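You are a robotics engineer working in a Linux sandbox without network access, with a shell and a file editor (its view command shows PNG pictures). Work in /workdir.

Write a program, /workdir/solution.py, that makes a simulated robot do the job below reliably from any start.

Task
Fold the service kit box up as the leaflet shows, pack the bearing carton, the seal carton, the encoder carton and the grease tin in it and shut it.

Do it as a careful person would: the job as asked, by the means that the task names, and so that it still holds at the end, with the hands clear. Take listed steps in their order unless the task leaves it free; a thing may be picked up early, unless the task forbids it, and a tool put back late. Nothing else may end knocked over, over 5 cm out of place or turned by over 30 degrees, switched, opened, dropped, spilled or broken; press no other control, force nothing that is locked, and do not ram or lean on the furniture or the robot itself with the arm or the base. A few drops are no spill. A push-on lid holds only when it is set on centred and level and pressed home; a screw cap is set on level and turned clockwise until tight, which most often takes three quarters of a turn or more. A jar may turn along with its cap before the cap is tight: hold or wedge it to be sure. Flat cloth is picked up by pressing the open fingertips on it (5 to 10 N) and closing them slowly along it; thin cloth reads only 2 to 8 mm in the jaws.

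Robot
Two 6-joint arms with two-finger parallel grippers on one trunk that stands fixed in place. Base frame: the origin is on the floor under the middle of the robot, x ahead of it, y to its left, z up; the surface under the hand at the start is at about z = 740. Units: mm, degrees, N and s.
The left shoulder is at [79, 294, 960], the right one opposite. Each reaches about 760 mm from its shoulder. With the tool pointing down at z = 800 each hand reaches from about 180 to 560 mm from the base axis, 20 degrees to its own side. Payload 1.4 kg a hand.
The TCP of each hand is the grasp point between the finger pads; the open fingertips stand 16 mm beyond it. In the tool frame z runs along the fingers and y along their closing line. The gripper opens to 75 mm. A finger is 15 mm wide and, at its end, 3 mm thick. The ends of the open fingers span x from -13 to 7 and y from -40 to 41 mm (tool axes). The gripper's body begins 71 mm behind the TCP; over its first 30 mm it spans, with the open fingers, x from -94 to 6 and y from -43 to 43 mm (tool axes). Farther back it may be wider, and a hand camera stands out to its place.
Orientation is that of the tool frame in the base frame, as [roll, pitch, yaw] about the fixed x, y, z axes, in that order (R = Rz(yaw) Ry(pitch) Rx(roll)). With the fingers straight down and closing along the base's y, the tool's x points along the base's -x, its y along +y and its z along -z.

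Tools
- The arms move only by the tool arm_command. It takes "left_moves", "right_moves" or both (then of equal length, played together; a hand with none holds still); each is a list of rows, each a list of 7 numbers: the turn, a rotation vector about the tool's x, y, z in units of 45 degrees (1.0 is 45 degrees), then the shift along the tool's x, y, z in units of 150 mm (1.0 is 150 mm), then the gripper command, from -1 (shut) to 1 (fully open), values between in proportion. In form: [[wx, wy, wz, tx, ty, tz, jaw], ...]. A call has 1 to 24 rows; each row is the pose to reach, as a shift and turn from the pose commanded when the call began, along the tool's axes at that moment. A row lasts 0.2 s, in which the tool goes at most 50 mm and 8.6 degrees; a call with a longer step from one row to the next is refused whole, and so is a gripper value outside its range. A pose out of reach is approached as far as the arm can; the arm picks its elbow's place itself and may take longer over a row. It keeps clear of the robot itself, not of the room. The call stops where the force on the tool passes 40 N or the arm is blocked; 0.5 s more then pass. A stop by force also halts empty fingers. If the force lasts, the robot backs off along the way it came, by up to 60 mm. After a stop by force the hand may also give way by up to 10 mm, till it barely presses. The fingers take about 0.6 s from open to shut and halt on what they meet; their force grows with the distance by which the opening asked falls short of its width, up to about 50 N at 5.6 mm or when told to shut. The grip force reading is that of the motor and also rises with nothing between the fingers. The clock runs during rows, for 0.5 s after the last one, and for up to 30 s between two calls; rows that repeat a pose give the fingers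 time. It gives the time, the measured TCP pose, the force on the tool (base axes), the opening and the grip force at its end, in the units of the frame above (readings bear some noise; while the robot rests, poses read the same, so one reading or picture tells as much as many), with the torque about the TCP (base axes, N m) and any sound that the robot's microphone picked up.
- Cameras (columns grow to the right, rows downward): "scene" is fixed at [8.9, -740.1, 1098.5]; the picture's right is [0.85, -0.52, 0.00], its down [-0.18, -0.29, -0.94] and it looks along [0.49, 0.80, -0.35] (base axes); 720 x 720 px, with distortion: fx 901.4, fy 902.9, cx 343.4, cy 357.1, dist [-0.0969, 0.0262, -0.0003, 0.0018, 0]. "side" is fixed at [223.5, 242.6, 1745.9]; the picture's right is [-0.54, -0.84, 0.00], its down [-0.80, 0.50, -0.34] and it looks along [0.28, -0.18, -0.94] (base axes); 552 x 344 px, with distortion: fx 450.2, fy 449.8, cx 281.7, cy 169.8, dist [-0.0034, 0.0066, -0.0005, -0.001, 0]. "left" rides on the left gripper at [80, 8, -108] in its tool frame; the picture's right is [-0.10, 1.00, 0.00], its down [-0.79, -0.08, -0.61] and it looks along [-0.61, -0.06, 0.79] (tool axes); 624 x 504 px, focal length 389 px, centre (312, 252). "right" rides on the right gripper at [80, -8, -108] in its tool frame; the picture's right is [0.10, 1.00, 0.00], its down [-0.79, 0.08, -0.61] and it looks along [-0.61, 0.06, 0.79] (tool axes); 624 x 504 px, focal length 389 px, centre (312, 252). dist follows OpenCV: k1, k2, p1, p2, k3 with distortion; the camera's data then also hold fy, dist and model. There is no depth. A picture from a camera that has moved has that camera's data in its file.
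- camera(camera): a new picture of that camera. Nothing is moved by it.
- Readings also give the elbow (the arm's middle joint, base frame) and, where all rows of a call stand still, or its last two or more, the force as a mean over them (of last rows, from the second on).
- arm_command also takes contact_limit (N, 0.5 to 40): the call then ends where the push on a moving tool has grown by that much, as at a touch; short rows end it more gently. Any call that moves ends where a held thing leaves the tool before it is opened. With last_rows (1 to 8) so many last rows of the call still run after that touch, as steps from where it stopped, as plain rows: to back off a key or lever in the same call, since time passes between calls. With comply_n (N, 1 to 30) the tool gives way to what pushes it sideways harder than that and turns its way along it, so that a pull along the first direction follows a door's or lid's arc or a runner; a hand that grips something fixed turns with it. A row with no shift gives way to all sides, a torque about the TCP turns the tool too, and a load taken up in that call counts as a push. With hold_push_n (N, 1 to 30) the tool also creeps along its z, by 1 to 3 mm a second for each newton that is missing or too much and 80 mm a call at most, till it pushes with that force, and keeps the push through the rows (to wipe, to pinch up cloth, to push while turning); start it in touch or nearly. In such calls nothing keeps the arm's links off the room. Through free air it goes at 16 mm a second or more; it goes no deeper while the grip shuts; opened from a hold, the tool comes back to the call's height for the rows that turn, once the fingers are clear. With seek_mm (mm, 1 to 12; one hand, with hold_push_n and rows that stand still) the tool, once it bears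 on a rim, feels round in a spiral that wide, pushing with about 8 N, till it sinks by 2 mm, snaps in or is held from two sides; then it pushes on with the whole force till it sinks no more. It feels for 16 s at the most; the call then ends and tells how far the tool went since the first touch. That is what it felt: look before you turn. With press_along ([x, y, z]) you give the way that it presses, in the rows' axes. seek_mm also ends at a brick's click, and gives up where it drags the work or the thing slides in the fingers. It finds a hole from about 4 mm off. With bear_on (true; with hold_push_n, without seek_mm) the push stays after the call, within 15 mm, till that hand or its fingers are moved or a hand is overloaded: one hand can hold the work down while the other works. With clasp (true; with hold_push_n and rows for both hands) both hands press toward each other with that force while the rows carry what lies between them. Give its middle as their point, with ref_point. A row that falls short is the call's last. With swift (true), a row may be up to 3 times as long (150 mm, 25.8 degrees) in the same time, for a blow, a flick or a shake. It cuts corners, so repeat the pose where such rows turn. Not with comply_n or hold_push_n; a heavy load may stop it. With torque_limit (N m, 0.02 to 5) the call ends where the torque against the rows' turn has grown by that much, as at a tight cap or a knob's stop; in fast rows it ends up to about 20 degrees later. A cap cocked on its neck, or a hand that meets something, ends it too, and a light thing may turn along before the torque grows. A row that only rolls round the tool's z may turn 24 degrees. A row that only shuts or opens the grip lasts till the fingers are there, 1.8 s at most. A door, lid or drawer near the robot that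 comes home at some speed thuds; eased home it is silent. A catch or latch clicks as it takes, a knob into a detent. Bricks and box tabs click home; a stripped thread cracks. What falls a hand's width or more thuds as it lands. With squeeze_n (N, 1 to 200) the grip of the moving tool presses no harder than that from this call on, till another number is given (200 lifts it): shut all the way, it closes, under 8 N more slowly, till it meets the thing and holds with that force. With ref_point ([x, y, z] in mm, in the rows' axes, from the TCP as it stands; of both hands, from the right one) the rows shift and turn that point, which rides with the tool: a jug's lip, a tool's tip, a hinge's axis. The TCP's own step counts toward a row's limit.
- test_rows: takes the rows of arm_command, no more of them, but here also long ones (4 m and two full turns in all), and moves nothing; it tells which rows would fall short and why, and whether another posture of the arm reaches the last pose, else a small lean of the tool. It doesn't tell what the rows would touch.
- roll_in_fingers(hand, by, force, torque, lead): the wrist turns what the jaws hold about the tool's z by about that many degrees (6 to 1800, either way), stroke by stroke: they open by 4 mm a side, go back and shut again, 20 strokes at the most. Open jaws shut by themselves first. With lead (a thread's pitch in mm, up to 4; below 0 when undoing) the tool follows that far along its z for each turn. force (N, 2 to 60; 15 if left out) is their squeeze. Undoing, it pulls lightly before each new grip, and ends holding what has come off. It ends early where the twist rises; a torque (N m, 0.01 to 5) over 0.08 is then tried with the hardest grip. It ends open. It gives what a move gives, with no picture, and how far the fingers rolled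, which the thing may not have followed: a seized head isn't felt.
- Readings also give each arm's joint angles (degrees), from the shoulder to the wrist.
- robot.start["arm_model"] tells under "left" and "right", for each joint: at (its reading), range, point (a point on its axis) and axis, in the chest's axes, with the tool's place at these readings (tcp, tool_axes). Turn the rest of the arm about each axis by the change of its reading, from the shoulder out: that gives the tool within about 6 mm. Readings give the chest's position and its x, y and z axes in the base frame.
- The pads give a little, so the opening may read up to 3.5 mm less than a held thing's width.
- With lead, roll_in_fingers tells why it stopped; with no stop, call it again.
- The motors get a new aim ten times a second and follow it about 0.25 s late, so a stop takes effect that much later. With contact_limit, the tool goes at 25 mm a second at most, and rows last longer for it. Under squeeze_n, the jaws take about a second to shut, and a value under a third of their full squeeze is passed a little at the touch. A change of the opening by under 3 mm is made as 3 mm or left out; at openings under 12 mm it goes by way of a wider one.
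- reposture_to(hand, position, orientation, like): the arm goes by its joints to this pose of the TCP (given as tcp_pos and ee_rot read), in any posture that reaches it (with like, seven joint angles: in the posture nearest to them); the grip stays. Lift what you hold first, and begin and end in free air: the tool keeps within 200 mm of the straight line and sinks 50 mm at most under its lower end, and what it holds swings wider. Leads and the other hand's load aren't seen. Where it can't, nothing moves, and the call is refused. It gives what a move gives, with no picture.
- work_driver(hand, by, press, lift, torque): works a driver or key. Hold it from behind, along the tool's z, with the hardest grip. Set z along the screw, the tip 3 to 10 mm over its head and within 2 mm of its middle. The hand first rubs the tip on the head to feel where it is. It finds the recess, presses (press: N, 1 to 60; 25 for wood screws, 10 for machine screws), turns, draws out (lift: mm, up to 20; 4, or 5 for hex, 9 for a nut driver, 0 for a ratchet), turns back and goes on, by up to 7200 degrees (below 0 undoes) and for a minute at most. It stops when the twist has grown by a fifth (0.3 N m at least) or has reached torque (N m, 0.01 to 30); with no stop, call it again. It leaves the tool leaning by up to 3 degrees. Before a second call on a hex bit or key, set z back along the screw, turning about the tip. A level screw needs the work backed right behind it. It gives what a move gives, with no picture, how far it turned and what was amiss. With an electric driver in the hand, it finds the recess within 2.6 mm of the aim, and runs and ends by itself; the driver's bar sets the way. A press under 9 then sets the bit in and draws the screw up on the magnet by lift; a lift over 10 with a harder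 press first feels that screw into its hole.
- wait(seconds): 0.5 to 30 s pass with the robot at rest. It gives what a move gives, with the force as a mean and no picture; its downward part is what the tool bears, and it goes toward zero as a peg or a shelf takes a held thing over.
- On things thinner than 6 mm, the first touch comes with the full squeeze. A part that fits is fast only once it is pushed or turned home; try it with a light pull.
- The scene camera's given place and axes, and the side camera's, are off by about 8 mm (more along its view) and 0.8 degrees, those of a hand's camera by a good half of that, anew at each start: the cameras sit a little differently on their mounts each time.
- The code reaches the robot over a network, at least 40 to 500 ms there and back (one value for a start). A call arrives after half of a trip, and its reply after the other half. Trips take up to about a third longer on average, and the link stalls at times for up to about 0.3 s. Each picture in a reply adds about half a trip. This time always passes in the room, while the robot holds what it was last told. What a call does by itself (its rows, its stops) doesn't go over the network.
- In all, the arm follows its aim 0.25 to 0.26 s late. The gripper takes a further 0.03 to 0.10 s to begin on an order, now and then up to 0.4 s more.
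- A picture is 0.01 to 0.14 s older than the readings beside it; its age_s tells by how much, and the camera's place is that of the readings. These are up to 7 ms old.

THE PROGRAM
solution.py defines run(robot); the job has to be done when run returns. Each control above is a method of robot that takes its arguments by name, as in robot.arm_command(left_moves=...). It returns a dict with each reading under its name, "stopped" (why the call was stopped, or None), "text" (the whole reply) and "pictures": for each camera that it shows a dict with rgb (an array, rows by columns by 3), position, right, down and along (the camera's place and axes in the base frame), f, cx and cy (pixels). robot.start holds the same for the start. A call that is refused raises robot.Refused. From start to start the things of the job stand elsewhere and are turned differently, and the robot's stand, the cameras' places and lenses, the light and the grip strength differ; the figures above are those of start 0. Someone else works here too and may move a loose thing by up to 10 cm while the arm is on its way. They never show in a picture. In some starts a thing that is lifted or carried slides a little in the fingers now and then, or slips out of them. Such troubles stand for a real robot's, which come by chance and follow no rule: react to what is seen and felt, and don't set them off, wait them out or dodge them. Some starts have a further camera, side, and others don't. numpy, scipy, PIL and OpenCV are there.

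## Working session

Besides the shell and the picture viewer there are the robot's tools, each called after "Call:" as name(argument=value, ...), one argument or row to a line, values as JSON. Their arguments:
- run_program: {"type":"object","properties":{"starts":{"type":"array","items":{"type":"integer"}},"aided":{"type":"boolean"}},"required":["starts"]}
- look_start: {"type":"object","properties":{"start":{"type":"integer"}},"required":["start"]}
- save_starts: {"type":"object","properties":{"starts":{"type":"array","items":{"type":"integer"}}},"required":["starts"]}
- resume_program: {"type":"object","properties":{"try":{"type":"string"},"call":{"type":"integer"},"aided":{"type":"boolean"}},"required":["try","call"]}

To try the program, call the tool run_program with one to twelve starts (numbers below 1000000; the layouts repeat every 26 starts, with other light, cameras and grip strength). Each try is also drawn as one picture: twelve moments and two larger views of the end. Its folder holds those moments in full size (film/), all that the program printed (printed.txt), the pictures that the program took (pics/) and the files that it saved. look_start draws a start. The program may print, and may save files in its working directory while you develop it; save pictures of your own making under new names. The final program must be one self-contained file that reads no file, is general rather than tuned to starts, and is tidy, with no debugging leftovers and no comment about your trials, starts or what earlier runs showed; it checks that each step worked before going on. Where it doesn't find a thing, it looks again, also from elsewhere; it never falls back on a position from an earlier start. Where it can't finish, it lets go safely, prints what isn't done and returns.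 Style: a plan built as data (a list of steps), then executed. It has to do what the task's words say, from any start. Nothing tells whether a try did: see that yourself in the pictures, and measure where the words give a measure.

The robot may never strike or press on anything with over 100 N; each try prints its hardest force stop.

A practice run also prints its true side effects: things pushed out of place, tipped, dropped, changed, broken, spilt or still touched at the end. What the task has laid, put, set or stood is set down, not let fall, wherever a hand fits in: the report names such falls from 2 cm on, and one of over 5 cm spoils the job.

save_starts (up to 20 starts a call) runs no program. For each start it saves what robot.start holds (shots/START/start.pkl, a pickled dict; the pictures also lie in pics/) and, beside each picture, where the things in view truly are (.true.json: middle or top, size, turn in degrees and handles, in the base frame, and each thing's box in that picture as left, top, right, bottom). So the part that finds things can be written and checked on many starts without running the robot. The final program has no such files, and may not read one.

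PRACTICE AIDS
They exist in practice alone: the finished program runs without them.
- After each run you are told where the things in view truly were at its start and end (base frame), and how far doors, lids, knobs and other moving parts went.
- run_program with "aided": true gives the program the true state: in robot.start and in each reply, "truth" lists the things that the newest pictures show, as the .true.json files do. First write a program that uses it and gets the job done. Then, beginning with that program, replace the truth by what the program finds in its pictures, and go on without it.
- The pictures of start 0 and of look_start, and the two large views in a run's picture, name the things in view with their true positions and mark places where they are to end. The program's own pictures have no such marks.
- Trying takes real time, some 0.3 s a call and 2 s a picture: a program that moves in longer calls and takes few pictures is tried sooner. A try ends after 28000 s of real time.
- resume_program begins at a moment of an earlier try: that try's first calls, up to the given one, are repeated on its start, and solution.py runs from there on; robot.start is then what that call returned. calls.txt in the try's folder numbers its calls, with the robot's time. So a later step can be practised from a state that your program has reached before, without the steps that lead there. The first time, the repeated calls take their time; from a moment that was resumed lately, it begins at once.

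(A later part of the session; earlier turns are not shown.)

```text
truly, parts that move: service kit box left side turns from 90 (shut) to 0 (open) degrees: 0 at the start, 0 to 147.4 on the way, 89.6 at the end; service kit box left front ear turns from 90 (shut) to 0 (open) degrees: -0 at the start, -28.8 to 156.2 on the way, 89.9 at the end; service kit box left back ear turns from 90 (shut) to 0 (open) degrees: 0 at the start, -28.7 to 156.2 on the way, 89.5 at the end; service kit box front wall turns from 90 (shut) to 0 (open) degrees: -0 at the start, -0.2 to 90.6 on the way, 89.5 at the end; service kit box wall top turns from 90 (shut) to 0 (open) degrees: -0 at the start, -1 to 88.7 on the way, 82 at the end; service kit box inner wall turns from 90 (shut) to 0 (open) degrees: -0 at the start, -0.2 to 125.9 on the way, 97.2 at the end; service kit box back wall turns from 90 (shut) to 0 (open) degrees: -0 at the start, -2.2 to 90.5 on the way, 87.8 at the end; service kit box left lid wing turns from 90 (shut) to 0 (open) degrees: 0 at the start, 0 to 168.9 on the way, 93.5 at the end

start 78: the program ran to its end; ended at 1769 s after 1100 calls; force stops 0; side effects: none; picture: runs/124_start78/film.png
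truly, at the start (base frame, mm): service kit box middle [486.0, -14.0, 741.0], turned -12.0 degrees; bearing carton middle [465.0, -266.0, 748.0], turned -118.0 degrees; service kit box inside top [486.0, -12.0, 743.0], turned -12.0 degrees; seal carton middle [378.0, -371.0, 748.0], turned 101.0 degrees; encoder carton middle [453.0, 384.0, 749.0], turned -117.0 degrees; grease tin middle [716.0, 294.0, 749.0], turned -147.0 degrees; service kit box left front ear middle [347.0, -94.0, 741.0], turned to -0.0 degrees (shut 90.0, open 0.0); service kit box left back ear middle [393.0, 116.0, 741.0], turned to 0.0 degrees (shut 90.0, open 0.0); service kit box left lid wing middle [426.0, 219.0, 741.0], turned to 0.0 degrees (shut 90.0, open 0.0); service kit box left side middle [370.0, 11.0, 741.0], turned to 0.0 degrees (shut 90.0, open 0.0); service kit box wall top middle [456.0, -149.0, 741.0], turned to -0.0 degrees (shut 90.0, open 0.0); service kit box front wall middle [463.0, -120.0, 741.0], turned to -0.0 degrees (shut 90.0, open 0.0); service kit box inner wall middle [450.0, -177.0, 741.0], turned to -0.0 degrees (shut 90.0, open 0.0); service kit box lid middle [531.0, 193.0, 741.0], turned to 0.0 degrees (shut 90.0, open 0.0); service kit box back wall middle [509.0, 92.0, 741.0], turned to -0.0 degrees (shut 90.0, open 0.0); service kit box lid flap middle [552.0, 289.0, 741.0], turned to 0.0 degrees (shut 90.0, open 0.0)
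truly, at the end (base frame, mm): service kit box middle [398.0, 83.0, 741.0], turned -13.0 degrees; bearing carton middle [350.0, 59.0, 751.0], turned -104.0 degrees; service kit box inside top [399.0, 84.0, 743.0], turned -13.0 degrees; seal carton middle [426.0, 44.0, 751.0], turned -103.0 degrees; encoder carton middle [367.0, 127.0, 752.0], turned 76.0 degrees; grease tin middle [444.0, 104.0, 752.0], turned -40.0 degrees; service kit box left back ear middle [356.0, 173.0, 768.0], turned to 89.5 degrees (shut 90.0, open 0.0); service kit box back wall middle [417.0, 163.0, 768.0], turned to 87.7 degrees (shut 90.0, open 0.0); service kit box left lid wing middle [316.0, 107.0, 772.0], turned to 92.6 degrees (shut 90.0, open 0.0); service kit box lid middle [400.0, 90.0, 792.0], turned to 94.0 degrees (shut 90.0, open 0.0); service kit box left side middle [309.0, 104.0, 768.0], turned to 89.7 degrees (shut 90.0, open 0.0); service kit box right back ear middle [477.0, 145.0, 768.0], turned to 89.5 degrees (shut 90.0, open 0.0); service kit box right lid wing middle [485.0, 67.0, 772.0], turned to 88.7 degrees (shut 90.0, open 0.0); service kit box wall top middle [381.0, 6.0, 795.0], turned to 81.3 degrees (shut 90.0, open 0.0); service kit box right side middle [488.0, 62.0, 768.0], turned to 89.7 degrees (shut 90.0, open 0.0); service kit box lid flap middle [382.0, 14.0, 768.0], turned to 85.8 degrees (shut 90.0, open 0.0)
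truly, parts that move: service kit box left front ear turns from 90 (shut) to 0 (open) degrees: -0 at the start, -30.9 to 155.9 on the way, 89.6 at the end; service kit box left back ear turns from 90 (shut) to 0 (open) degrees: 0 at the start, -30.8 to 155.8 on the way, 89.5 at the end; service kit box left lid wing turns from 90 (shut) to 0 (open) degrees: 0 at the start, 0 to 164.9 on the way, 92.6 at the end; service kit box left side turns from 90 (shut) to 0 (open) degrees: 0 at the start, 0 to 148 on the way, 89.7 at the end; service kit box wall top turns from 90 (shut) to 0 (open) degrees: -0 at the start, -0.6 to 86.2 on the way, 81.3 at the end; service kit box front wall turns from 90 (shut) to 0 (open) degrees: -0 at the start, -0.2 to 91.1 on the way, 89.5 at the end; service kit box inner wall turns from 90 (shut) to 0 (open) degrees: -0 at the start, -0 to 125.6 on the way, 97.8 at the end; service kit box lid turns from 90 (shut) to 0 (open) degrees: 0 at the start, -1.7 to 94 on the way, 94 at the end
pack grease tin: it is out of reach
pack grease tin: it is out of reach
pack grease tin: it is out of reach
```

```bash
cd /workdir; ls dev tmp | head -150; wc -l dev/p*.py dev/x3.py dev/dbg.py; cat tmp/full_x.txt; cat tmp/full.txt
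```

```text
dev:
br.sh
cal1.py
cal2.py
cal3.py
calls.py
coll.py
core0.py
dbg.py
dry.py
ed.py
exp0.py
fake.py
final.py
kin0.py
lg.py
mk.sh
mk0.sh
old_shape.py
p0_head.py
p1_math.py
p1b_shape.py
p2_robot.py
p3_box.py
p4_see.py
p5_belief.py
p5b_find.py
p6_plan.py
p7_job.py
p7a_slide.py
p7b_fold.py
p7c_hem.py
p7d_lid.py
p7e_pack.py
p7f_main.py
r.sh
replay.py
s.sh
sheet.py
snaps.py
t.sh
tr.sh
util.py
vis.py
x1.py
x2.py
x3.py

tmp:
022_start17.pkl
022_start43.pkl
a.png
a.txt
all0.png
all1.png
b.txt
b1.txt
b2.txt
bare_121_start13.pkl
bare_121_start15.pkl
bare_121_start16.pkl
bare_121_start18.pkl
bare_121_start19.pkl
bare_121_start20.pkl
bare_121_start21.pkl
bare_121_start23.pkl
bare_121_start24.pkl
bare_121_start25.pkl
bare_121_start6.pkl
bare_121_start7.pkl
bare_122_start26.pkl
bare_122_start30.pkl
bare_122_start40.pkl
bare_122_start47.pkl
bare_122_start49.pkl
bare_123_start55.pkl
bare_123_start57.pkl
bare_123_start62.pkl
bare_123_start74.pkl
belief_17.pkl
belief_43.pkl
bev.py
body.txt
c2.py
c3.py
c4.py
ck_102.pkl
ck_116.pkl
ck_118.pkl
ck_152.pkl
ck_159.pkl
ck_166.pkl
ck_174.pkl
ck_194.pkl
ck_206.pkl
ck_233.pkl
ck_242.pkl
ck_25.pkl
ck_259.pkl
ck_334.pkl
ck_358.pkl
ck_365.pkl
ck_366.pkl
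ck_368.pkl
ck_372.pkl
ck_379.pkl
ck_38.pkl
ck_382.pkl
ck_385.pkl
ck_406.pkl
ck_421.pkl
ck_425.pkl
ck_435.pkl
ck_442.pkl
ck_460.pkl
ck_486.pkl
ck_487.pkl
ck_584.pkl
ck_590.pkl
ck_591.pkl
ck_592.pkl
ck_601.pkl
ck_604.pkl
ck_607.pkl
ck_608.pkl
ck_615.pkl
ck_616.pkl
ck_619.pkl
ck_62.pkl
ck_624.pkl
ck_627.pkl
ck_75.pkl
ck_76.pkl
ck_77.pkl
ck_89.pkl
col.png
col.py
d.py
d1.py
d2.py
d3.py
d4.py
d5.py
dev_092
dev_093
dev_096
dev_098
dev_112
dev_116
dev_119
     7 dev/p0_head.py
   137 dev/p1_math.py
    44 dev/p1b_shape.py
   196 dev/p2_robot.py
   134 dev/p3_box.py
   209 dev/p4_see.py
   216 dev/p5_belief.py
    65 dev/p5b_find.py
   161 dev/p6_plan.py
   428 dev/p7_job.py
   137 dev/p7a_slide.py
   231 dev/p7b_fold.py
   237 dev/p7c_hem.py
   216 dev/p7d_lid.py
   200 dev/p7e_pack.py
    86 dev/p7f_main.py
    59 dev/x3.py
    33 dev/dbg.py
  2796 total
h=int(abs(job.body.robot.start['left_tcp_pos'][0])*10+abs(job.body.robot.start['right_tcp_pos'][1])*10)
if h%3==0:
    job.body.robot.start['pictures'].pop('side',None); job.fixed=['scene']; job.spy.say('HACK no side camera')
if h%4==1:
    tuck=Shut.tuck
    def once(self,job,worker,front,shift):
        Shut.tuck=tuck; job.spy.say('HACK lid given up'); leave_lid(job,worker,135); raise Trouble('hack')
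    Shut.tuck=once
job.survey()
job.spy.say('LEFT',[str(s) for s in carry_out(job,make_plan(job))])
job.let_go()
job.survey()
job.spy.say('LEFT',[str(s) for s in carry_out(job,make_plan(job))])
job.let_go()
```

```bash
cd /workdir; for r in 99 82 78; do echo "=== $r"; grep -n "==\|HACK\|again\|failed\|reach\|clear way\|does not look" runs/124_start$r/trace.txt | tail -40 | cut -c1-200; done
```

```text
=== 99
65:180 == pinch side- [('right', [(55, -1, 15), 40], 2.0)]
71:196 == pinch side- [('right', [(55, -1, 15), 40], 2.1)]
77:213 == pinch side- [('right', [(55, -1, 15), 40], 2.3)]
84:229 == fold side- [('right', (55, -1, 15), 0.5)]
96:249 == pinch side+ [('right', [(-55, 1, 0), 52], 2.6)]
102:265 == pinch side+ [('right', [(-55, 1, 0), 52], 2.5)]
109:281 == fold side+ [('right', (-55, 1, 0), 0.6)]
121:302 == press side- [('left', (0, 1, 30), 1.8), ('right', [np.float64(45.0), -97], 0.7)]
136:329 == press side- [('left', (28, -1, -10), 1.4), ('right', [np.float64(45.0), -40], 1.2)]
149:352 == press side+ [('right', (-55, 1, 42), 2.5), ('left', [np.float64(-45.0), 40], 0.7)]
161:375 == press side+ [('right', (-55, 1, 42), 2.5), ('left', [np.float64(-45.0), 40], 0.9)]
178:411 == twist front ear- [('right', [(-1, 0), 25], 2.4), ('left', [45, 160], 0.4)]
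185:429 == twist front ear+ [('right', [(1, 15), 25], 2.7), ('left', [0, 160], 0.5)]
192:448 == twist back ear- [('right', [(-1, 15), 0], 3.7), ('left', [45, 230], 0.2)]
200:470 == park grease tin left [420. 250. 749.] (270, 0, array([456., 480., 740.])) 0.0 2.1
210:504 == twist back ear+ [('left', [(1, 15), 0], 2.6), ('right', [-45, -97], 0.8)]
217:523 == curl top [('right', (-15, 1, 32), 2.7), ('left', [15, 20], 1.1)]
225:542 == hoist front [('right', (-15, 1, 32), 2.7), ('left', [15, 20], 1.1)]
233:561 == hoist front [('right', (-15, 1, 32), 2.7), ('left', [15, 20], 1.1)]
246:594 == roll inner [('right', (-40, 1, -8), 4.9), ('left', [-15, 45], 1.2)]
312:662 == pinch wing+ [('left', [(205, -1, 15), 52], 1.1)]
318:678 == pinch wing+ [('left', [(205, -1, 15), 52], 1.1)]
325:695 == fold wing+ [('left', (205, -1, 15), 0.4)]
336:716 == fold wing+ [('left', (205, -1, 15), 0.6)]
352:748 == pinch wing- [('left', [(205, 1, 30), 40], 1.8)]
358:764 == pinch wing- [('left', [(205, 1, 30), 40], 2.1)]
364:781 == pinch wing- [('left', [(205, 1, 30), 40], 2.5)]
371:797 == fold wing- [('left', (205, 1, 30), 1.0)]
384:819 == fold wing- [('left', (205, 1, 42), 1.4)]
402:856 == peel back [('left', [(25, -1, 42), 55], 0.6), ('right', (-40, 1, 30), 0.6)]
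407:880 == raise back [('left', (0, -1, 10), 0.4), ('right', (-40, 1, 30), 0.6)]
423:928 == pack bearing carton [('right', [180, 15, np.float64(44.0)], 0.0), ('right', [270, 15], 1.7)]
435:967 == pack seal carton [('right', [180, 30, np.float64(46.0)], 0.3), ('right', [270, 30], 1.9)]
443:992 == pack encoder carton [('left', [180, 40, np.float64(46.0)], 0.8), ('left', [90, 30], 2.6)]
446:1002 TROUBLE pack encoder carton Trouble('the left arm has no clear way back')
448:1019 TROUBLE pack encoder carton Trouble('it is out of reach')
450:1035 TROUBLE pack encoder carton Trouble('it is out of reach')
452:1051 TROUBLE pack encoder carton Trouble('it is out of reach')
454:1067 TROUBLE pack encoder carton Trouble('it is out of reach')
456:1083 TROUBLE pack encoder carton Trouble('it is out of reach')
=== 82
78:187 == fold side+ [('left', (55, 1, 15), 0.3)]
90:207 == press side- [('left', (-28, -1, 42), 1.8), ('right', [np.float64(45.0), 40], 1.1)]
102:230 == press side- [('left', (-28, -1, 42), 1.8), ('right', [np.float64(45.0), 40], 1.2)]
115:251 == press side+ [('right', (28, -1, 42), 1.6), ('left', [np.float64(-0.0), -40], 0.7)]
127:273 == press side+ [('right', (55, -1, 42), 1.9), ('left', [np.float64(-0.0), -40], 0.4)]
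144:310 == twist front ear+ [('left', [(-1, 0), 0], 2.0), ('right', [-45, 160], 0.2)]
151:329 == twist front ear- [('left', [(1, 15), 25], 2.5), ('right', [0, 160], 0.6)]
162:359 == twist back ear+ [('right', [(-1, 0), 25], 4.2), ('left', [-45, -97], 0.4)]
170:381 == park bearing carton right [ 398. -267.  748.] (90, 0, array([ 392., -520.,  740.])) 0.0 0.0
180:412 == twist back ear- [('right', [(1, 15), 0], 2.6), ('left', [45, -97], 1.1)]
187:432 == curl top [('left', (15, -1, -8), 1.8), ('right', [15, 20], 1.2)]
195:450 == hoist front [('left', (-15, -1, 8), 3.0), ('right', [15, 20], 1.1)]
204:469 == roll inner [('left', (40, -1, -8), 3.8), ('right', [15, 20], 1.1)]
259:535 == pinch wing- [('right', [(250, 1, 15), 52], 1.1)]
265:551 == pinch wing- [('right', [(250, 1, 15), 52], 1.1)]
272:568 == fold wing- [('right', (228, 1, 15), 0.4)]
283:588 == fold wing- [('right', (228, 1, 15), 0.4)]
295:608 == pinch wing+ [('right', [(205, -1, 0), 52], 1.7)]
301:625 == pinch wing+ [('right', [(205, -1, 0), 52], 1.4)]
308:641 == fold wing+ [('right', (205, -1, 0), 0.4)]
330:686 == peel back [('right', [(-25, 1, 42), 55], 0.6), ('left', (40, -1, 42), 0.8)]
335:711 == raise back [('right', (0, 1, 10), 0.6), ('left', (40, -1, 30), 0.6)]
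348:746 == pack bearing carton [('right', [90, 40, np.float64(44.0)], 0.5), ('right', [90, 40], 2.9)]
356:771 == pack seal carton [('right', [165, 30, np.float64(46.0)], 0.2), ('right', [90, 30], 1.9)]
364:795 == pack encoder carton [('left', [180, 30, np.float64(46.0)], 0.3), ('left', [0, 30], 3.0)]
372:819 == pack grease tin [('left', [195, 30, np.float64(46.0)], 0.0), ('left', [270, 30], 2.4)]
380:840 == shut lid [('right', (0, 1, 10), 0.5), ('left', [], 2.2)]
393:860 HACK lid given up
400:884 == shut lid [('right', (0, 1, 10), 0.3), ('left', [], 0.1)]
403:893 TROUBLE shut lid Trouble('the box does not look as it should')
405:904 == shut lid [('right', (0, 1, 10), 0.3), ('left', [], 0.1)]
408:913 TROUBLE shut lid Trouble('the box does not look as it should')
410:924 == shut lid [('right', (0, 1, 10), 0.3), ('left', [], 0.3)]
413:934 TROUBLE shut lid Trouble('the box does not look as it should')
415:945 == shut lid [('right', (-30, 1, 25), 1.1), ('left', [], 0.8)]
418:955 TROUBLE shut lid Trouble('the box does not look as it should')
420:966 == shut lid [('right', (0, 1, 25), 0.6), ('left', [], 0.9)]
423:975 TROUBLE shut lid Trouble('the box does not look as it should')
425:986 == shut lid [('right', (-30, 1, 25), 1.1), ('left', [], 0.2)]
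428:995 TROUBLE shut lid Trouble('the box does not look as it should')
=== 78
28:86 == pinch side- [('right', [(-55, -1, 15), 40], 1.5)]
35:103 == fold side- [('right', (-55, -1, 30), 0.7)]
53:136 == pinch side+ [('right', [(-55, 1, 0), 40], 1.8)]
59:153 == pinch side+ [('right', [(-55, 1, 0), 40], 1.8)]
65:169 == pinch side+ [('right', [(-55, 1, 0), 40], 1.8)]
72:186 == fold side+ [('right', (-55, 1, 15), 0.4)]
84:206 == press side- [('left', (0, -1, -25), 1.1), ('right', [np.float64(45.0), -40], 0.6)]
97:228 == press side- [('left', (0, -1, -25), 1.1), ('right', [np.float64(45.0), -40], 0.6)]
110:251 == press side+ [('right', (-55, 1, 42), 2.3), ('left', [np.float64(-45.0), 40], 0.3)]
122:274 == press side+ [('right', (-55, 1, 42), 2.3), ('left', [np.float64(-45.0), 40], 0.3)]
139:311 == twist front ear- [('right', [(-1, 0), 25], 2.4), ('left', [45, 160], 0.1)]
146:329 == twist front ear+ [('right', [(1, 15), 25], 2.6), ('left', [0, 160], 0.4)]
157:362 == twist back ear- [('right', [(-1, 15), 0], 3.4), ('left', [45, 230], 0.1)]
165:384 == park encoder carton left [443. 378. 750.] (180, 15, array([440., 560., 740.])) 0.1 0.5
175:416 == twist back ear+ [('left', [(1, 15), 0], 2.6), ('right', [-45, -97], 1.0)]
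182:436 == curl top [('right', (0, 1, 8), 1.5), ('left', [-15, 20], 1.1)]
192:459 == hoist front [('right', (-15, 1, 32), 3.1), ('left', [15, 20], 1.0)]
205:493 == roll inner [('right', (-40, 1, -8), 4.1), ('left', [-15, 45], 1.2)]
278:565 == pinch wing+ [('left', [(250, -1, 0), 52], 1.8)]
284:582 == pinch wing+ [('left', [(250, -1, 0), 52], 1.8)]
291:598 == fold wing+ [('left', (250, -1, 0), 0.4)]
303:619 == pinch wing- [('left', [(205, 1, 15), 52], 1.1)]
309:636 == pinch wing- [('left', [(205, 1, 15), 52], 1.2)]
316:652 == fold wing- [('left', (205, 1, 15), 0.3)]
327:673 == fold wing- [('left', (228, 1, 15), 0.3)]
339:693 == pinch flap [('left', [(30, -1, 30), 40], 1.3)]
345:710 == pinch flap [('left', [(30, -1, 30), 40], 1.3)]
351:726 == pinch flap [('left', [(30, -1, 30), 40], 1.3)]
358:742 == fold flap [('left', (30, -1, 30), 0.7)]
373:764 == fold flap [('left', (30, -1, 30), 0.7)]
393:813 == peel back [('left', [(25, -1, 42), 55], 0.5), ('right', (-40, 1, 42), 0.8)]
398:840 == raise back [('left', (0, -1, 25), 0.6), ('right', (0, 1, 30), 0.6)]
410:875 == pack bearing carton [('right', [270, 30, np.float64(44.0)], 0.3), ('right', [270, 30], 3.4)]
422:913 == pack seal carton [('right', [180, 30, np.float64(46.0)], 0.3), ('right', [270, 30], 2.1)]
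430:939 == pack encoder carton [('left', [180, 15, np.float64(46.0)], 0.0), ('left', [90, 15], 1.7)]
438:965 TROUBLE pack grease tin Trouble('it is out of reach')
440:981 TROUBLE pack grease tin Trouble('it is out of reach')
442:997 TROUBLE pack grease tin Trouble('it is out of reach')
448:1027 == pack grease tin [('left', [150, 48, np.float64(46.0)], 0.0), ('left', [270, 30], 6.0)]
456:1049 == shut lid [('left', (0, -1, 40), 1.5), ('right', [], 0.1)]
```

```bash
cd /workdir; cat dev/p7_job.py
```

```text
# ----------------------------------------------------------------- the job

LEVEL = vec(1, 1, 0)
ATTEMPTS = 12  # at one step
SETBACKS = 6  # attempts in a row that gain nothing
LOST = 0.25  # the misfit above which the box is searched for
# Where the left hand looks round from: its place, its camera's side, its lean and its roll. The right hand mirrors it.
SURVEY = (((390, 150, 990), 180, 20, 0), ((330, 280, 990), 235, 15, 0), ((330, 240, 900), 120, 5, -15), ((400, 130, 880), 190, 12, -25))


def carried(item, box, there, place="point"):
    """A goal or a block that has moved with the box."""
    turn = rot(EZ, there.yaw - box.yaw)
    return replace(item, axes=turn @ item.axes, **{place: there.at(0, 0) + turn @ (getattr(item, place) - box.at(0, 0))})


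class Job:
    """The robot, what it believes about the room, and the moves that all steps share."""

    def __init__(self, robot):
        self.body = Body(robot)
        self.arms = self.body.arms
        self.belief = Belief(self.body)
        self.fixed = [name for name in robot.start["pictures"] if name not in HANDS]
        self.things, self.held, self.bent, self.edge, self.bare = {}, {}, {}, 0.0, np.zeros((0, 3))
        self.unsure, self.whim, self.chance = False, 0.0, np.random.default_rng(0)

    @property
    def box(self):
        return self.belief.box

    def look(self, *cameras, folds=None, moved=2.0):
        """See where the box is, which may have moved a little, and how far the creases named in `folds` are folded.
        If the pictures speak against the result, the fixed cameras are asked too, and then the box is searched for."""
        belief, folds = self.belief, folds or {}
        views = [belief.view(name) for name in dict.fromkeys(cameras + ("scene",) * bool(folds))]
        before, box = (belief.x.copy(), belief.cov.copy()), self.box
        misfit = belief.follow(views, folds, moved)
        self.unsure |= bool(folds) and max(belief.misfit([view]) for view in views) > LOST
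        if misfit < LOST:
            self.take_along(box)
            return views
        views += [belief.view(name) for name in self.fixed if name not in [view.name for view in views]]
        for searching, span, turn in (([], 0, 0), ([v for v in views if v.name in self.fixed], 140, 40), (views, 400, 80)):
            belief.x, belief.cov = before[0].copy(), before[1].copy()
            if searching:
                belief.search(searching, [self.box], span, turn)
            if belief.follow(views, folds, 5) < LOST:
                self.take_along(box)
                return views
        belief.x, belief.cov = before
        belief.refresh(views)
        raise Trouble("the box does not look as it should")

    def take_along(self, before):
        """What lay in the box has gone with it."""
        for name in filter(self.packed, SIZES):
            self.things[name] = carried(self.things[name], before, self.box, "centre")

    def packed(self, name):
        """Whether a thing was last seen on the box's floor."""
        return name in SIZES and name in self.things and self.things[name].centre[2] - self.things[name].half[2] > TABLE + 1

    def look_round(self):
        """Pictures from such of the survey's places as are free."""
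        for (place, facing, lean, roll), (hand, s) in product(SURVEY, zip(HANDS, (1, -1))):
            goal = Goal(vec(*place) * (1, s, 1), tool_axes(s * facing, lean, s * roll), OPEN, np.zeros(3))
            if rank(self.body, [Way(hand, [goal])], self.blocks(), self.edge) and self.go(hand, self.arms[hand].joints_for(goal), OPEN):
                view = self.belief.view(hand)
                self.belief.fit(view, (40, 24, 16, 10, 6, 4, 3))
                self.belief.refresh([view])
                yield view

    def overlook(self, point, probes=()):
        """Take a hand to where its camera has a place in full view, and the box hides few of the probes. Returns the hands that got there."""
        ways = [Way(hand, [Goal(point, tool_axes(facing, lean), OPEN, vec(-25, 0, far))], abs(lean - 10) / 30 + (220 - far) / 80)
                for hand, facing, lean, far in product(HANDS, range(0, 360, 30), (-25, -10, 10, 30), (220, 160))]
        eyes = np.array([way.goals[0].tcp + way.goals[0].axes @ self.belief.mounts[way.hand][0] for way in ways])
        hidden = sum((self.box.first_hit(probe, eyes - probe) < 1 for probe in probes), np.zeros(len(ways)))
        for way in rank(self.body, [replace(w, cost=w.cost + h) for w, h in zip(ways, hidden)], self.blocks(), self.edge)[:3]:
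            if self.go(way.hand, self.arms[way.hand].joints_for(way.goals[0]), OPEN):
                return [way.hand]
        return []

    def review(self, creases):
        """See with all cameras where the box lies and what became of its creases."""
        middle = np.mean([self.box.on(name, *PANELS[name].outline.mean(0)) for name in named(creases) or ["floor"]], 0)
        views = self.look(*self.fixed, *self.overlook(middle), folds=creases, moved=8)
        self.belief.recheck(views, [name for name in PANELS if name not in (*named(creases), *self.belief.fast)])

    def survey(self):
        """Find the blank, learn from it how far the arms and cameras are off, and find what else is on the table."""
        belief, blanks = self.belief, [Box(vec(430, 0), yaw) for yaw in (0, 180)]
        views = [belief.view(name, picture) for name, picture in self.body.robot.start["pictures"].items()]
        belief.search(views, blanks, 260, 88)
        views += self.look_round()
        belief.refresh(views)
        if belief.misfit(views) > LOST and belief.search(views, blanks, 260, 88) > LOST:
            raise Trouble("the blank is not found")
        self.edge = table_edge(views)
        self.things["leaflet"], self.bare = find_leaflet(views, self.edge), bare_spots(views, self.edge)
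        for name in SIZES:
            self.spot(name, views)
        return views

    def spot(self, name, views, near=WORK_MIDDLE, span=640):
        """Note where pictures show a thing. False if they don't."""
        thing = find_thing(views, name, self.box, near, span, TABLE)
        if thing and self.box.holds(thing.centre):
            thing = find_thing(views, name, self.box, thing.centre, 12, TABLE + CARD)
        if thing:
            self.things[name] = thing
        return bool(thing)

    def find(self, name):
        """Find a thing anew. In or near the box, which may hide it, a hand looks from above. The survey's places come last."""
        last, middle = self.things.get(name), self.box.at(0, 0, 10)
        glimpsed = self.spot(name, [self.belief.view(camera) for camera in (*self.fixed, *HANDS)])
        if glimpsed and np.linalg.norm(self.things[name].centre - middle) > 150:
            return
        for place in [self.things[name].centre for _ in range(glimpsed)] + [last.centre if last else middle, middle]:
            hands = self.overlook(place, place + corners((-20, 20), (-20, 20), [8]))
            if hands and self.spot(name, self.look(*hands), place, 150):
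                return
        if not glimpsed and not any(self.spot(name, [view]) for view in self.look_round()):
            raise Trouble("it is not found")

    def blocks(self, without=(), box=None):
        things = [replace(block, loose=not self.packed(name)) for name, block in self.things.items() if name not in without]
        return panel_blocks(box or self.box, without) + things

    def plan(self, ways, box, without=()):
        """The feasible ways, the best first. After several failures chance has a say, so that another one is tried."""
        ways = [replace(w, cost=w.cost + self.whim * self.chance.random()) for w in ways]
        ways = rank(self.body, ways, self.blocks(without, box), self.edge)
        if not ways:
            raise Trouble("it is out of reach")
        return ways

    def go(self, hand, end, jaw):
        """The jaws close before the way, or open after it."""
        arm, held = self.arms[hand], self.held.get(hand)
        narrow = min(jaw, arm.jaw)
        way = route(self.body, hand, end, arm.width if held else narrow, self.blocks([held]), -28 * bool(held))
        if way is None:
            return False
        stops = [(inverse(hand, *arm.commanded), narrow)] * int(narrow < arm.jaw) + [(q, narrow) for q in way]
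        if not self.body.play({hand: stops + [(end, jaw)] * int(narrow < jaw)}, carrying=bool(held)):
            raise Trouble(f"the {hand} arm was stopped on its way")
        arm.settle()
        return True

    def rest(self, hand):
        arm = self.arms[hand]
        if np.abs(inverse(hand, *arm.commanded) - REST[hand]).max() > 1:
            if not self.go(hand, REST[hand], arm.jaw if self.held.get(hand) else OPEN):
                raise Trouble(f"the {hand} arm has no clear way back")

    def travel(self, hand, goal):
        """Through free air to a goal."""
        end = self.arms[hand].joints_for(goal)
        if not self.go(hand, end, goal.jaw):
            self.rest(hand)
            if not self.go(hand, end, goal.jaw):
                raise Trouble(f"the {hand} arm has no clear way there")
        self.arms[hand].goal = goal

    def make_room(self, way):
        """Take the other arm back if it stands near where this one is to work."""
        idle = self.arms[other(way.hand)]
        if ball_gaps(way.balls, balls(idle.name, idle.q, idle.jaw)).min() < 70:
            self.rest(idle.name)

    def approach(self, way):
        """Go to where a way begins, and see whether the box still lies as it did."""
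        before = self.box
        self.travel(way.hand, way.goals[0])
        self.look(way.hand)
        if before.distance(self.box) > 25:
            raise Trouble("the box is not where it was")

    def move(self, hand, *goals, **options):
        self.follow({hand: goals}, **options)

    def follow(self, paths, **options):
        if not self.body.follow(paths, **options):
            raise Trouble(self.body.reply["stopped"] or "a pose was out of reach")

    def land(self, hand, touching, pressing):
        """Come down gently on something hard."""
        self.move(hand, touching.shifted(6 * EZ), step=15)
        self.move(hand, touching, touching.toward(pressing, 0.4), step=5)
        self.move(hand, pressing, step=12)

    def miss(self, hand, goal):
        return goal.point - self.arms[hand].at(goal.offset)

    def aim(self, hand, goal, within=1.2):
        """Go to a goal and take out what the joints' friction leaves. Returns that correction."""
        arm, told = self.arms[hand], goal
        self.move(hand, goal, step=20)
        for _ in range(2):
            miss = self.miss(hand, goal)
            if np.linalg.norm(miss) < within:
                break
            if np.linalg.norm(miss) > 35:
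                raise Trouble(f"the {hand} hand does not get to its place")
            told = told.shifted(0.8 * miss, axes=turned_by(0.6 * turn_of(goal.axes @ arm.pose()[1].T)) @ told.axes)
            self.move(hand, told)
        return told.point - goal.point

    def track(self, goals, shifts, gain=0.6, **options):
        """Go to one goal a hand. `shifts` gathers what the hands named in it fall short by."""
        self.follow({h: [g.shifted(shifts.get(h, 0))] for h, g in goals.items()}, **options)
        for h in shifts.keys() & goals.keys():
            shift = shifts[h] + gain * self.miss(h, goals[h])
            shifts[h] = shift * 25 / max(np.linalg.norm(shift), 25)

    def let_go(self):
        """Set down what is held, ease off, open and take both hands back."""
        for hand, arm in self.arms.items():
            arm.goal = Goal(arm.at(), arm.pose()[1], arm.jaw)
            if self.held.pop(hand, None) and arm.width > 20:
                self.body.move(hand, arm.goal.shifted((TABLE - arm.at()[2]) * EZ, force=-4 * EZ), step=10)
            eased, rise = replace(arm.goal, jaw=min(arm.width + 40, OPEN)), np.clip(TABLE + 150 - arm.at()[2], 0, 90)
            back = eased.shifted(-0.5 * rise * eased.axes[:, 2])
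            self.body.move(hand, eased, eased, back, back.shifted(0.6 * rise * EZ))
        for hand in HANDS + HANDS:
            with suppress(Trouble):
                self.go(hand, REST[hand], OPEN)


@dataclass
class Step:
    """A line of the plan. It offers ways for a working hand and for a helping one, does its work by the
    best of them, and is done when its panel stays folded by `least` degrees. It aims at `angle`."""
    name: str
    angle: float = 0.0
    least: float = 0.0
    tries = setbacks = 0
    optional = False  # whether the job may go on without it
    comfort = 4.5  # the cost of its ways above which a better place for the box is sought

    def __str__(self):
        return f"{type(self).__name__.lower()} {self.name}"

    def progress(self, job):
        return job.box.angles[self.name]

    def done(self, job):
        """Each try gains less than the one before, so it has to reach a little less."""
        return self.progress(job) > self.least - self.tries

    def spoilt(self, job):
        """Whether its work has come undone again while it can still be made good."""
        return self.progress(job) < self.least - self.tries - 2 and job.box.angles["back"] < 8 and self.name not in job.belief.fast

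    def hopeful(self):
        return self.tries < ATTEMPTS and self.setbacks < (3 if self.optional else SETBACKS)

    def outcome(self, box):
        return box.folded({self.name: max(self.angle, box.angles[self.name])})

    def touched(self):
        return family(self.name)

    def creases(self):
        """The creases that it bends, and the angles between which they may come to rest."""
        return {self.name: (-5, 110)}

    def prepare(self, job):
        pass

    def helpers(self, job, box):
        return []

    def mismatch(self, worker, helper):
        return 0.0

    def choose(self, job, box):
        workers, helpers = job.plan(self.workers(job, box), box, self.touched()), self.helpers(job, box)
        if not helpers:
            return workers[:1]
        return best_pair(workers[:30], self.rank_helpers(job, helpers, box), self.mismatch)

    def rank_helpers(self, job, ways, box):
        return job.plan(ways, box)

    def rough_effort(self, job, box, places):
        """A quick estimate of its cost with the box at each of the places."""
        workers, helpers = self.workers(job, box), self.helpers(job, box)
        costs = [strain_elsewhere(job.arms[h], workers, box, places, job.edge) for h in HANDS]
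        if helpers:
            costs = [c + strain_elsewhere(job.arms[other(h)], helpers, box, places, job.edge) for c, h in zip(costs, HANDS)]
        return np.minimum(*costs)


class Crease:
    """A place on a crease, and the hand's stance over it: jaws across the crease."""

    def __init__(self, box, name, along, camera=1, lean=0.0):
        panel = PANELS[name]
        r, t = box.frames()[panel.parent]
        self.name, self.stance, self.camera, self.lean = name, (along, camera, lean), camera, lean
        self.point = r @ (panel.pivot + along * np.abs(panel.axis)) + t
        self.axis, self.up = r @ panel.axis, r[:, 2]
        self.out = np.cross(self.up, self.axis)
        self.upright = np.column_stack([camera * self.axis, -camera * self.out, -self.up]) @ rot(EY, -lean)

    def on(self, box):
        return Crease(box, self.name, *self.stance)

    def ray(self, angle):
        return self.out * cosd(angle) + self.up * sind(angle)

    def axes(self, roll):
        """The hand's body rolls toward the inside of the fold."""
        return rot(self.axis, roll) @ self.upright

    def inner_tip(self, width):
        return tip_point(self.lean, self.camera * width / 2)

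    def outer_tip(self, width):
        return tip_point(self.lean, -self.camera * width / 2)


def stances(box, name, places, leans=(-25, -10, 0, 15, 30, 42)):
    for along, camera, lean in product(places, (1, -1), leans):
        crease = Crease(box, name, along, camera, lean)
        for hand in HANDS:
            yield hand, crease, 0.4 * abs(lean - 10) / 30


def crease_moment(name, angle):
    """N mm that it takes to fold a crease this far."""
    length = np.ptp(PANELS[name].outline @ PANELS[name].axis)
    stiffness = 0.025 if name == "top" else 0.04 if PANELS[name].axis[0] else 0.092
    return length * min(stiffness * min(angle, 0.38 * angle + 10.5), 2.0)


SPRING_BACK = 0.65  # the share of a fold beyond its elastic part that stays


def overfold(rest):
    """How far a crease has to go for it to spring back to `rest`."""
    return rest / SPRING_BACK + 17


# ----------------------------------------------------------- holding the box

def tip_point(lean, across=0.0):
    """The corner of the fingertips that touches first."""
    return vec(np.interp(lean, (-5, 5), (-5, 6)), across, TIP)


def pin_ways(box, spots, push=np.zeros(3)):
    """Ways to press the open fingertips on card that lies flat. A spot is u, v and the force."""
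    ways, spots = [], [spot for spot in spots if abs(box.first_hit(box.at(*spot[:2], 100), -EZ) - 100) < 5]
    for facing, lean in product(range(0, 360, 24), (-20, 0, 18, 32, 43)):
        axes = tool_axes(box.yaw + facing, lean)
        for (u, v, weight), hand in product(spots, HANDS):
            down = Goal(box.at(u, v), axes, OPEN, tip_point(lean), -weight * EZ)
            ways.append(Way(hand, [down.slack().shifted(75 * EZ), bracing(down, push), down], abs(lean - 10) / 100, (u, v)))
    return ways


def pin(job, way):
    job.approach(way)
    down = replace(way.goals[-1], point=job.box.at(*way.detail))
    job.move(way.hand, down.slack().shifted(8 * EZ), down.slack(), down, step=20)
    if abs(job.miss(way.hand, down)[2]) > 12:
        raise Trouble("the holding hand did not land on the card")
    return down


def unpin(job, hand, down):
    job.move(hand, down.slack(), down.slack().shifted(75 * EZ), step=40)


def bracing(down, force):
    """The holding hand's goal while the other one pushes on the box with `force`."""
    return replace(down, force=down.force - 0.7 * force * LEVEL)


def braced(job, hand, path, shift, down, **options):
    """One hand works while the other one holds against it. Returns how far the first falls short."""
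    job.follow({hand: [g.shifted(shift) for g in path], other(hand): [bracing(down, g.force) for g in path]}, **options)
    return job.miss(hand, path[-1])


UPRIGHT, ASTRIDE = 12.0, 44.0


def wall_grip(crease, box, jaw, beyond=0.0):
    """Fingers on both faces of a standing wall. They hold it up to `beyond` degrees nearer to upright."""
    crease, angle = crease.on(box), min(box.angles[crease.name] + beyond, 90)
    return Goal(crease.point + 24 * crease.ray(angle), crease.axes(angle - 90), jaw)


def drawn_back(goal, by, jaw=36):
    return goal.shifted(-by * goal.axes[:, 2], jaw=jaw)


def hold_ways(box, places):
    ways = []
    for name in places:
        for hand, crease, cost in stances(box, name, places[name]):
            grip = wall_grip(crease, box, ASTRIDE, UPRIGHT)
            ways.append(Way(hand, [drawn_back(grip, 60, ASTRIDE), grip], cost, crease))
    return ways


def hold(job, way):
    """Take the box by a wall. Returns the hand's goal."""
    job.approach(way)
    grip = wall_grip(way.detail, job.box, ASTRIDE, UPRIGHT)
    grip = grip.shifted(job.aim(way.hand, drawn_back(grip, 40, ASTRIDE)))
    job.move(way.hand, grip, step=20)
    if job.miss(way.hand, grip)[2] < -10:
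        raise Trouble("the fingers did not get astride the wall")
    job.move(way.hand, replace(grip, jaw=0), hold=3, squeeze_n=35)
    return replace(grip, jaw=0)


def release(job, hand, grip):
    job.move(hand, grip.slack(), *(drawn_back(grip.slack(), by, ASTRIDE) for by in (0, 0, 60)))
```

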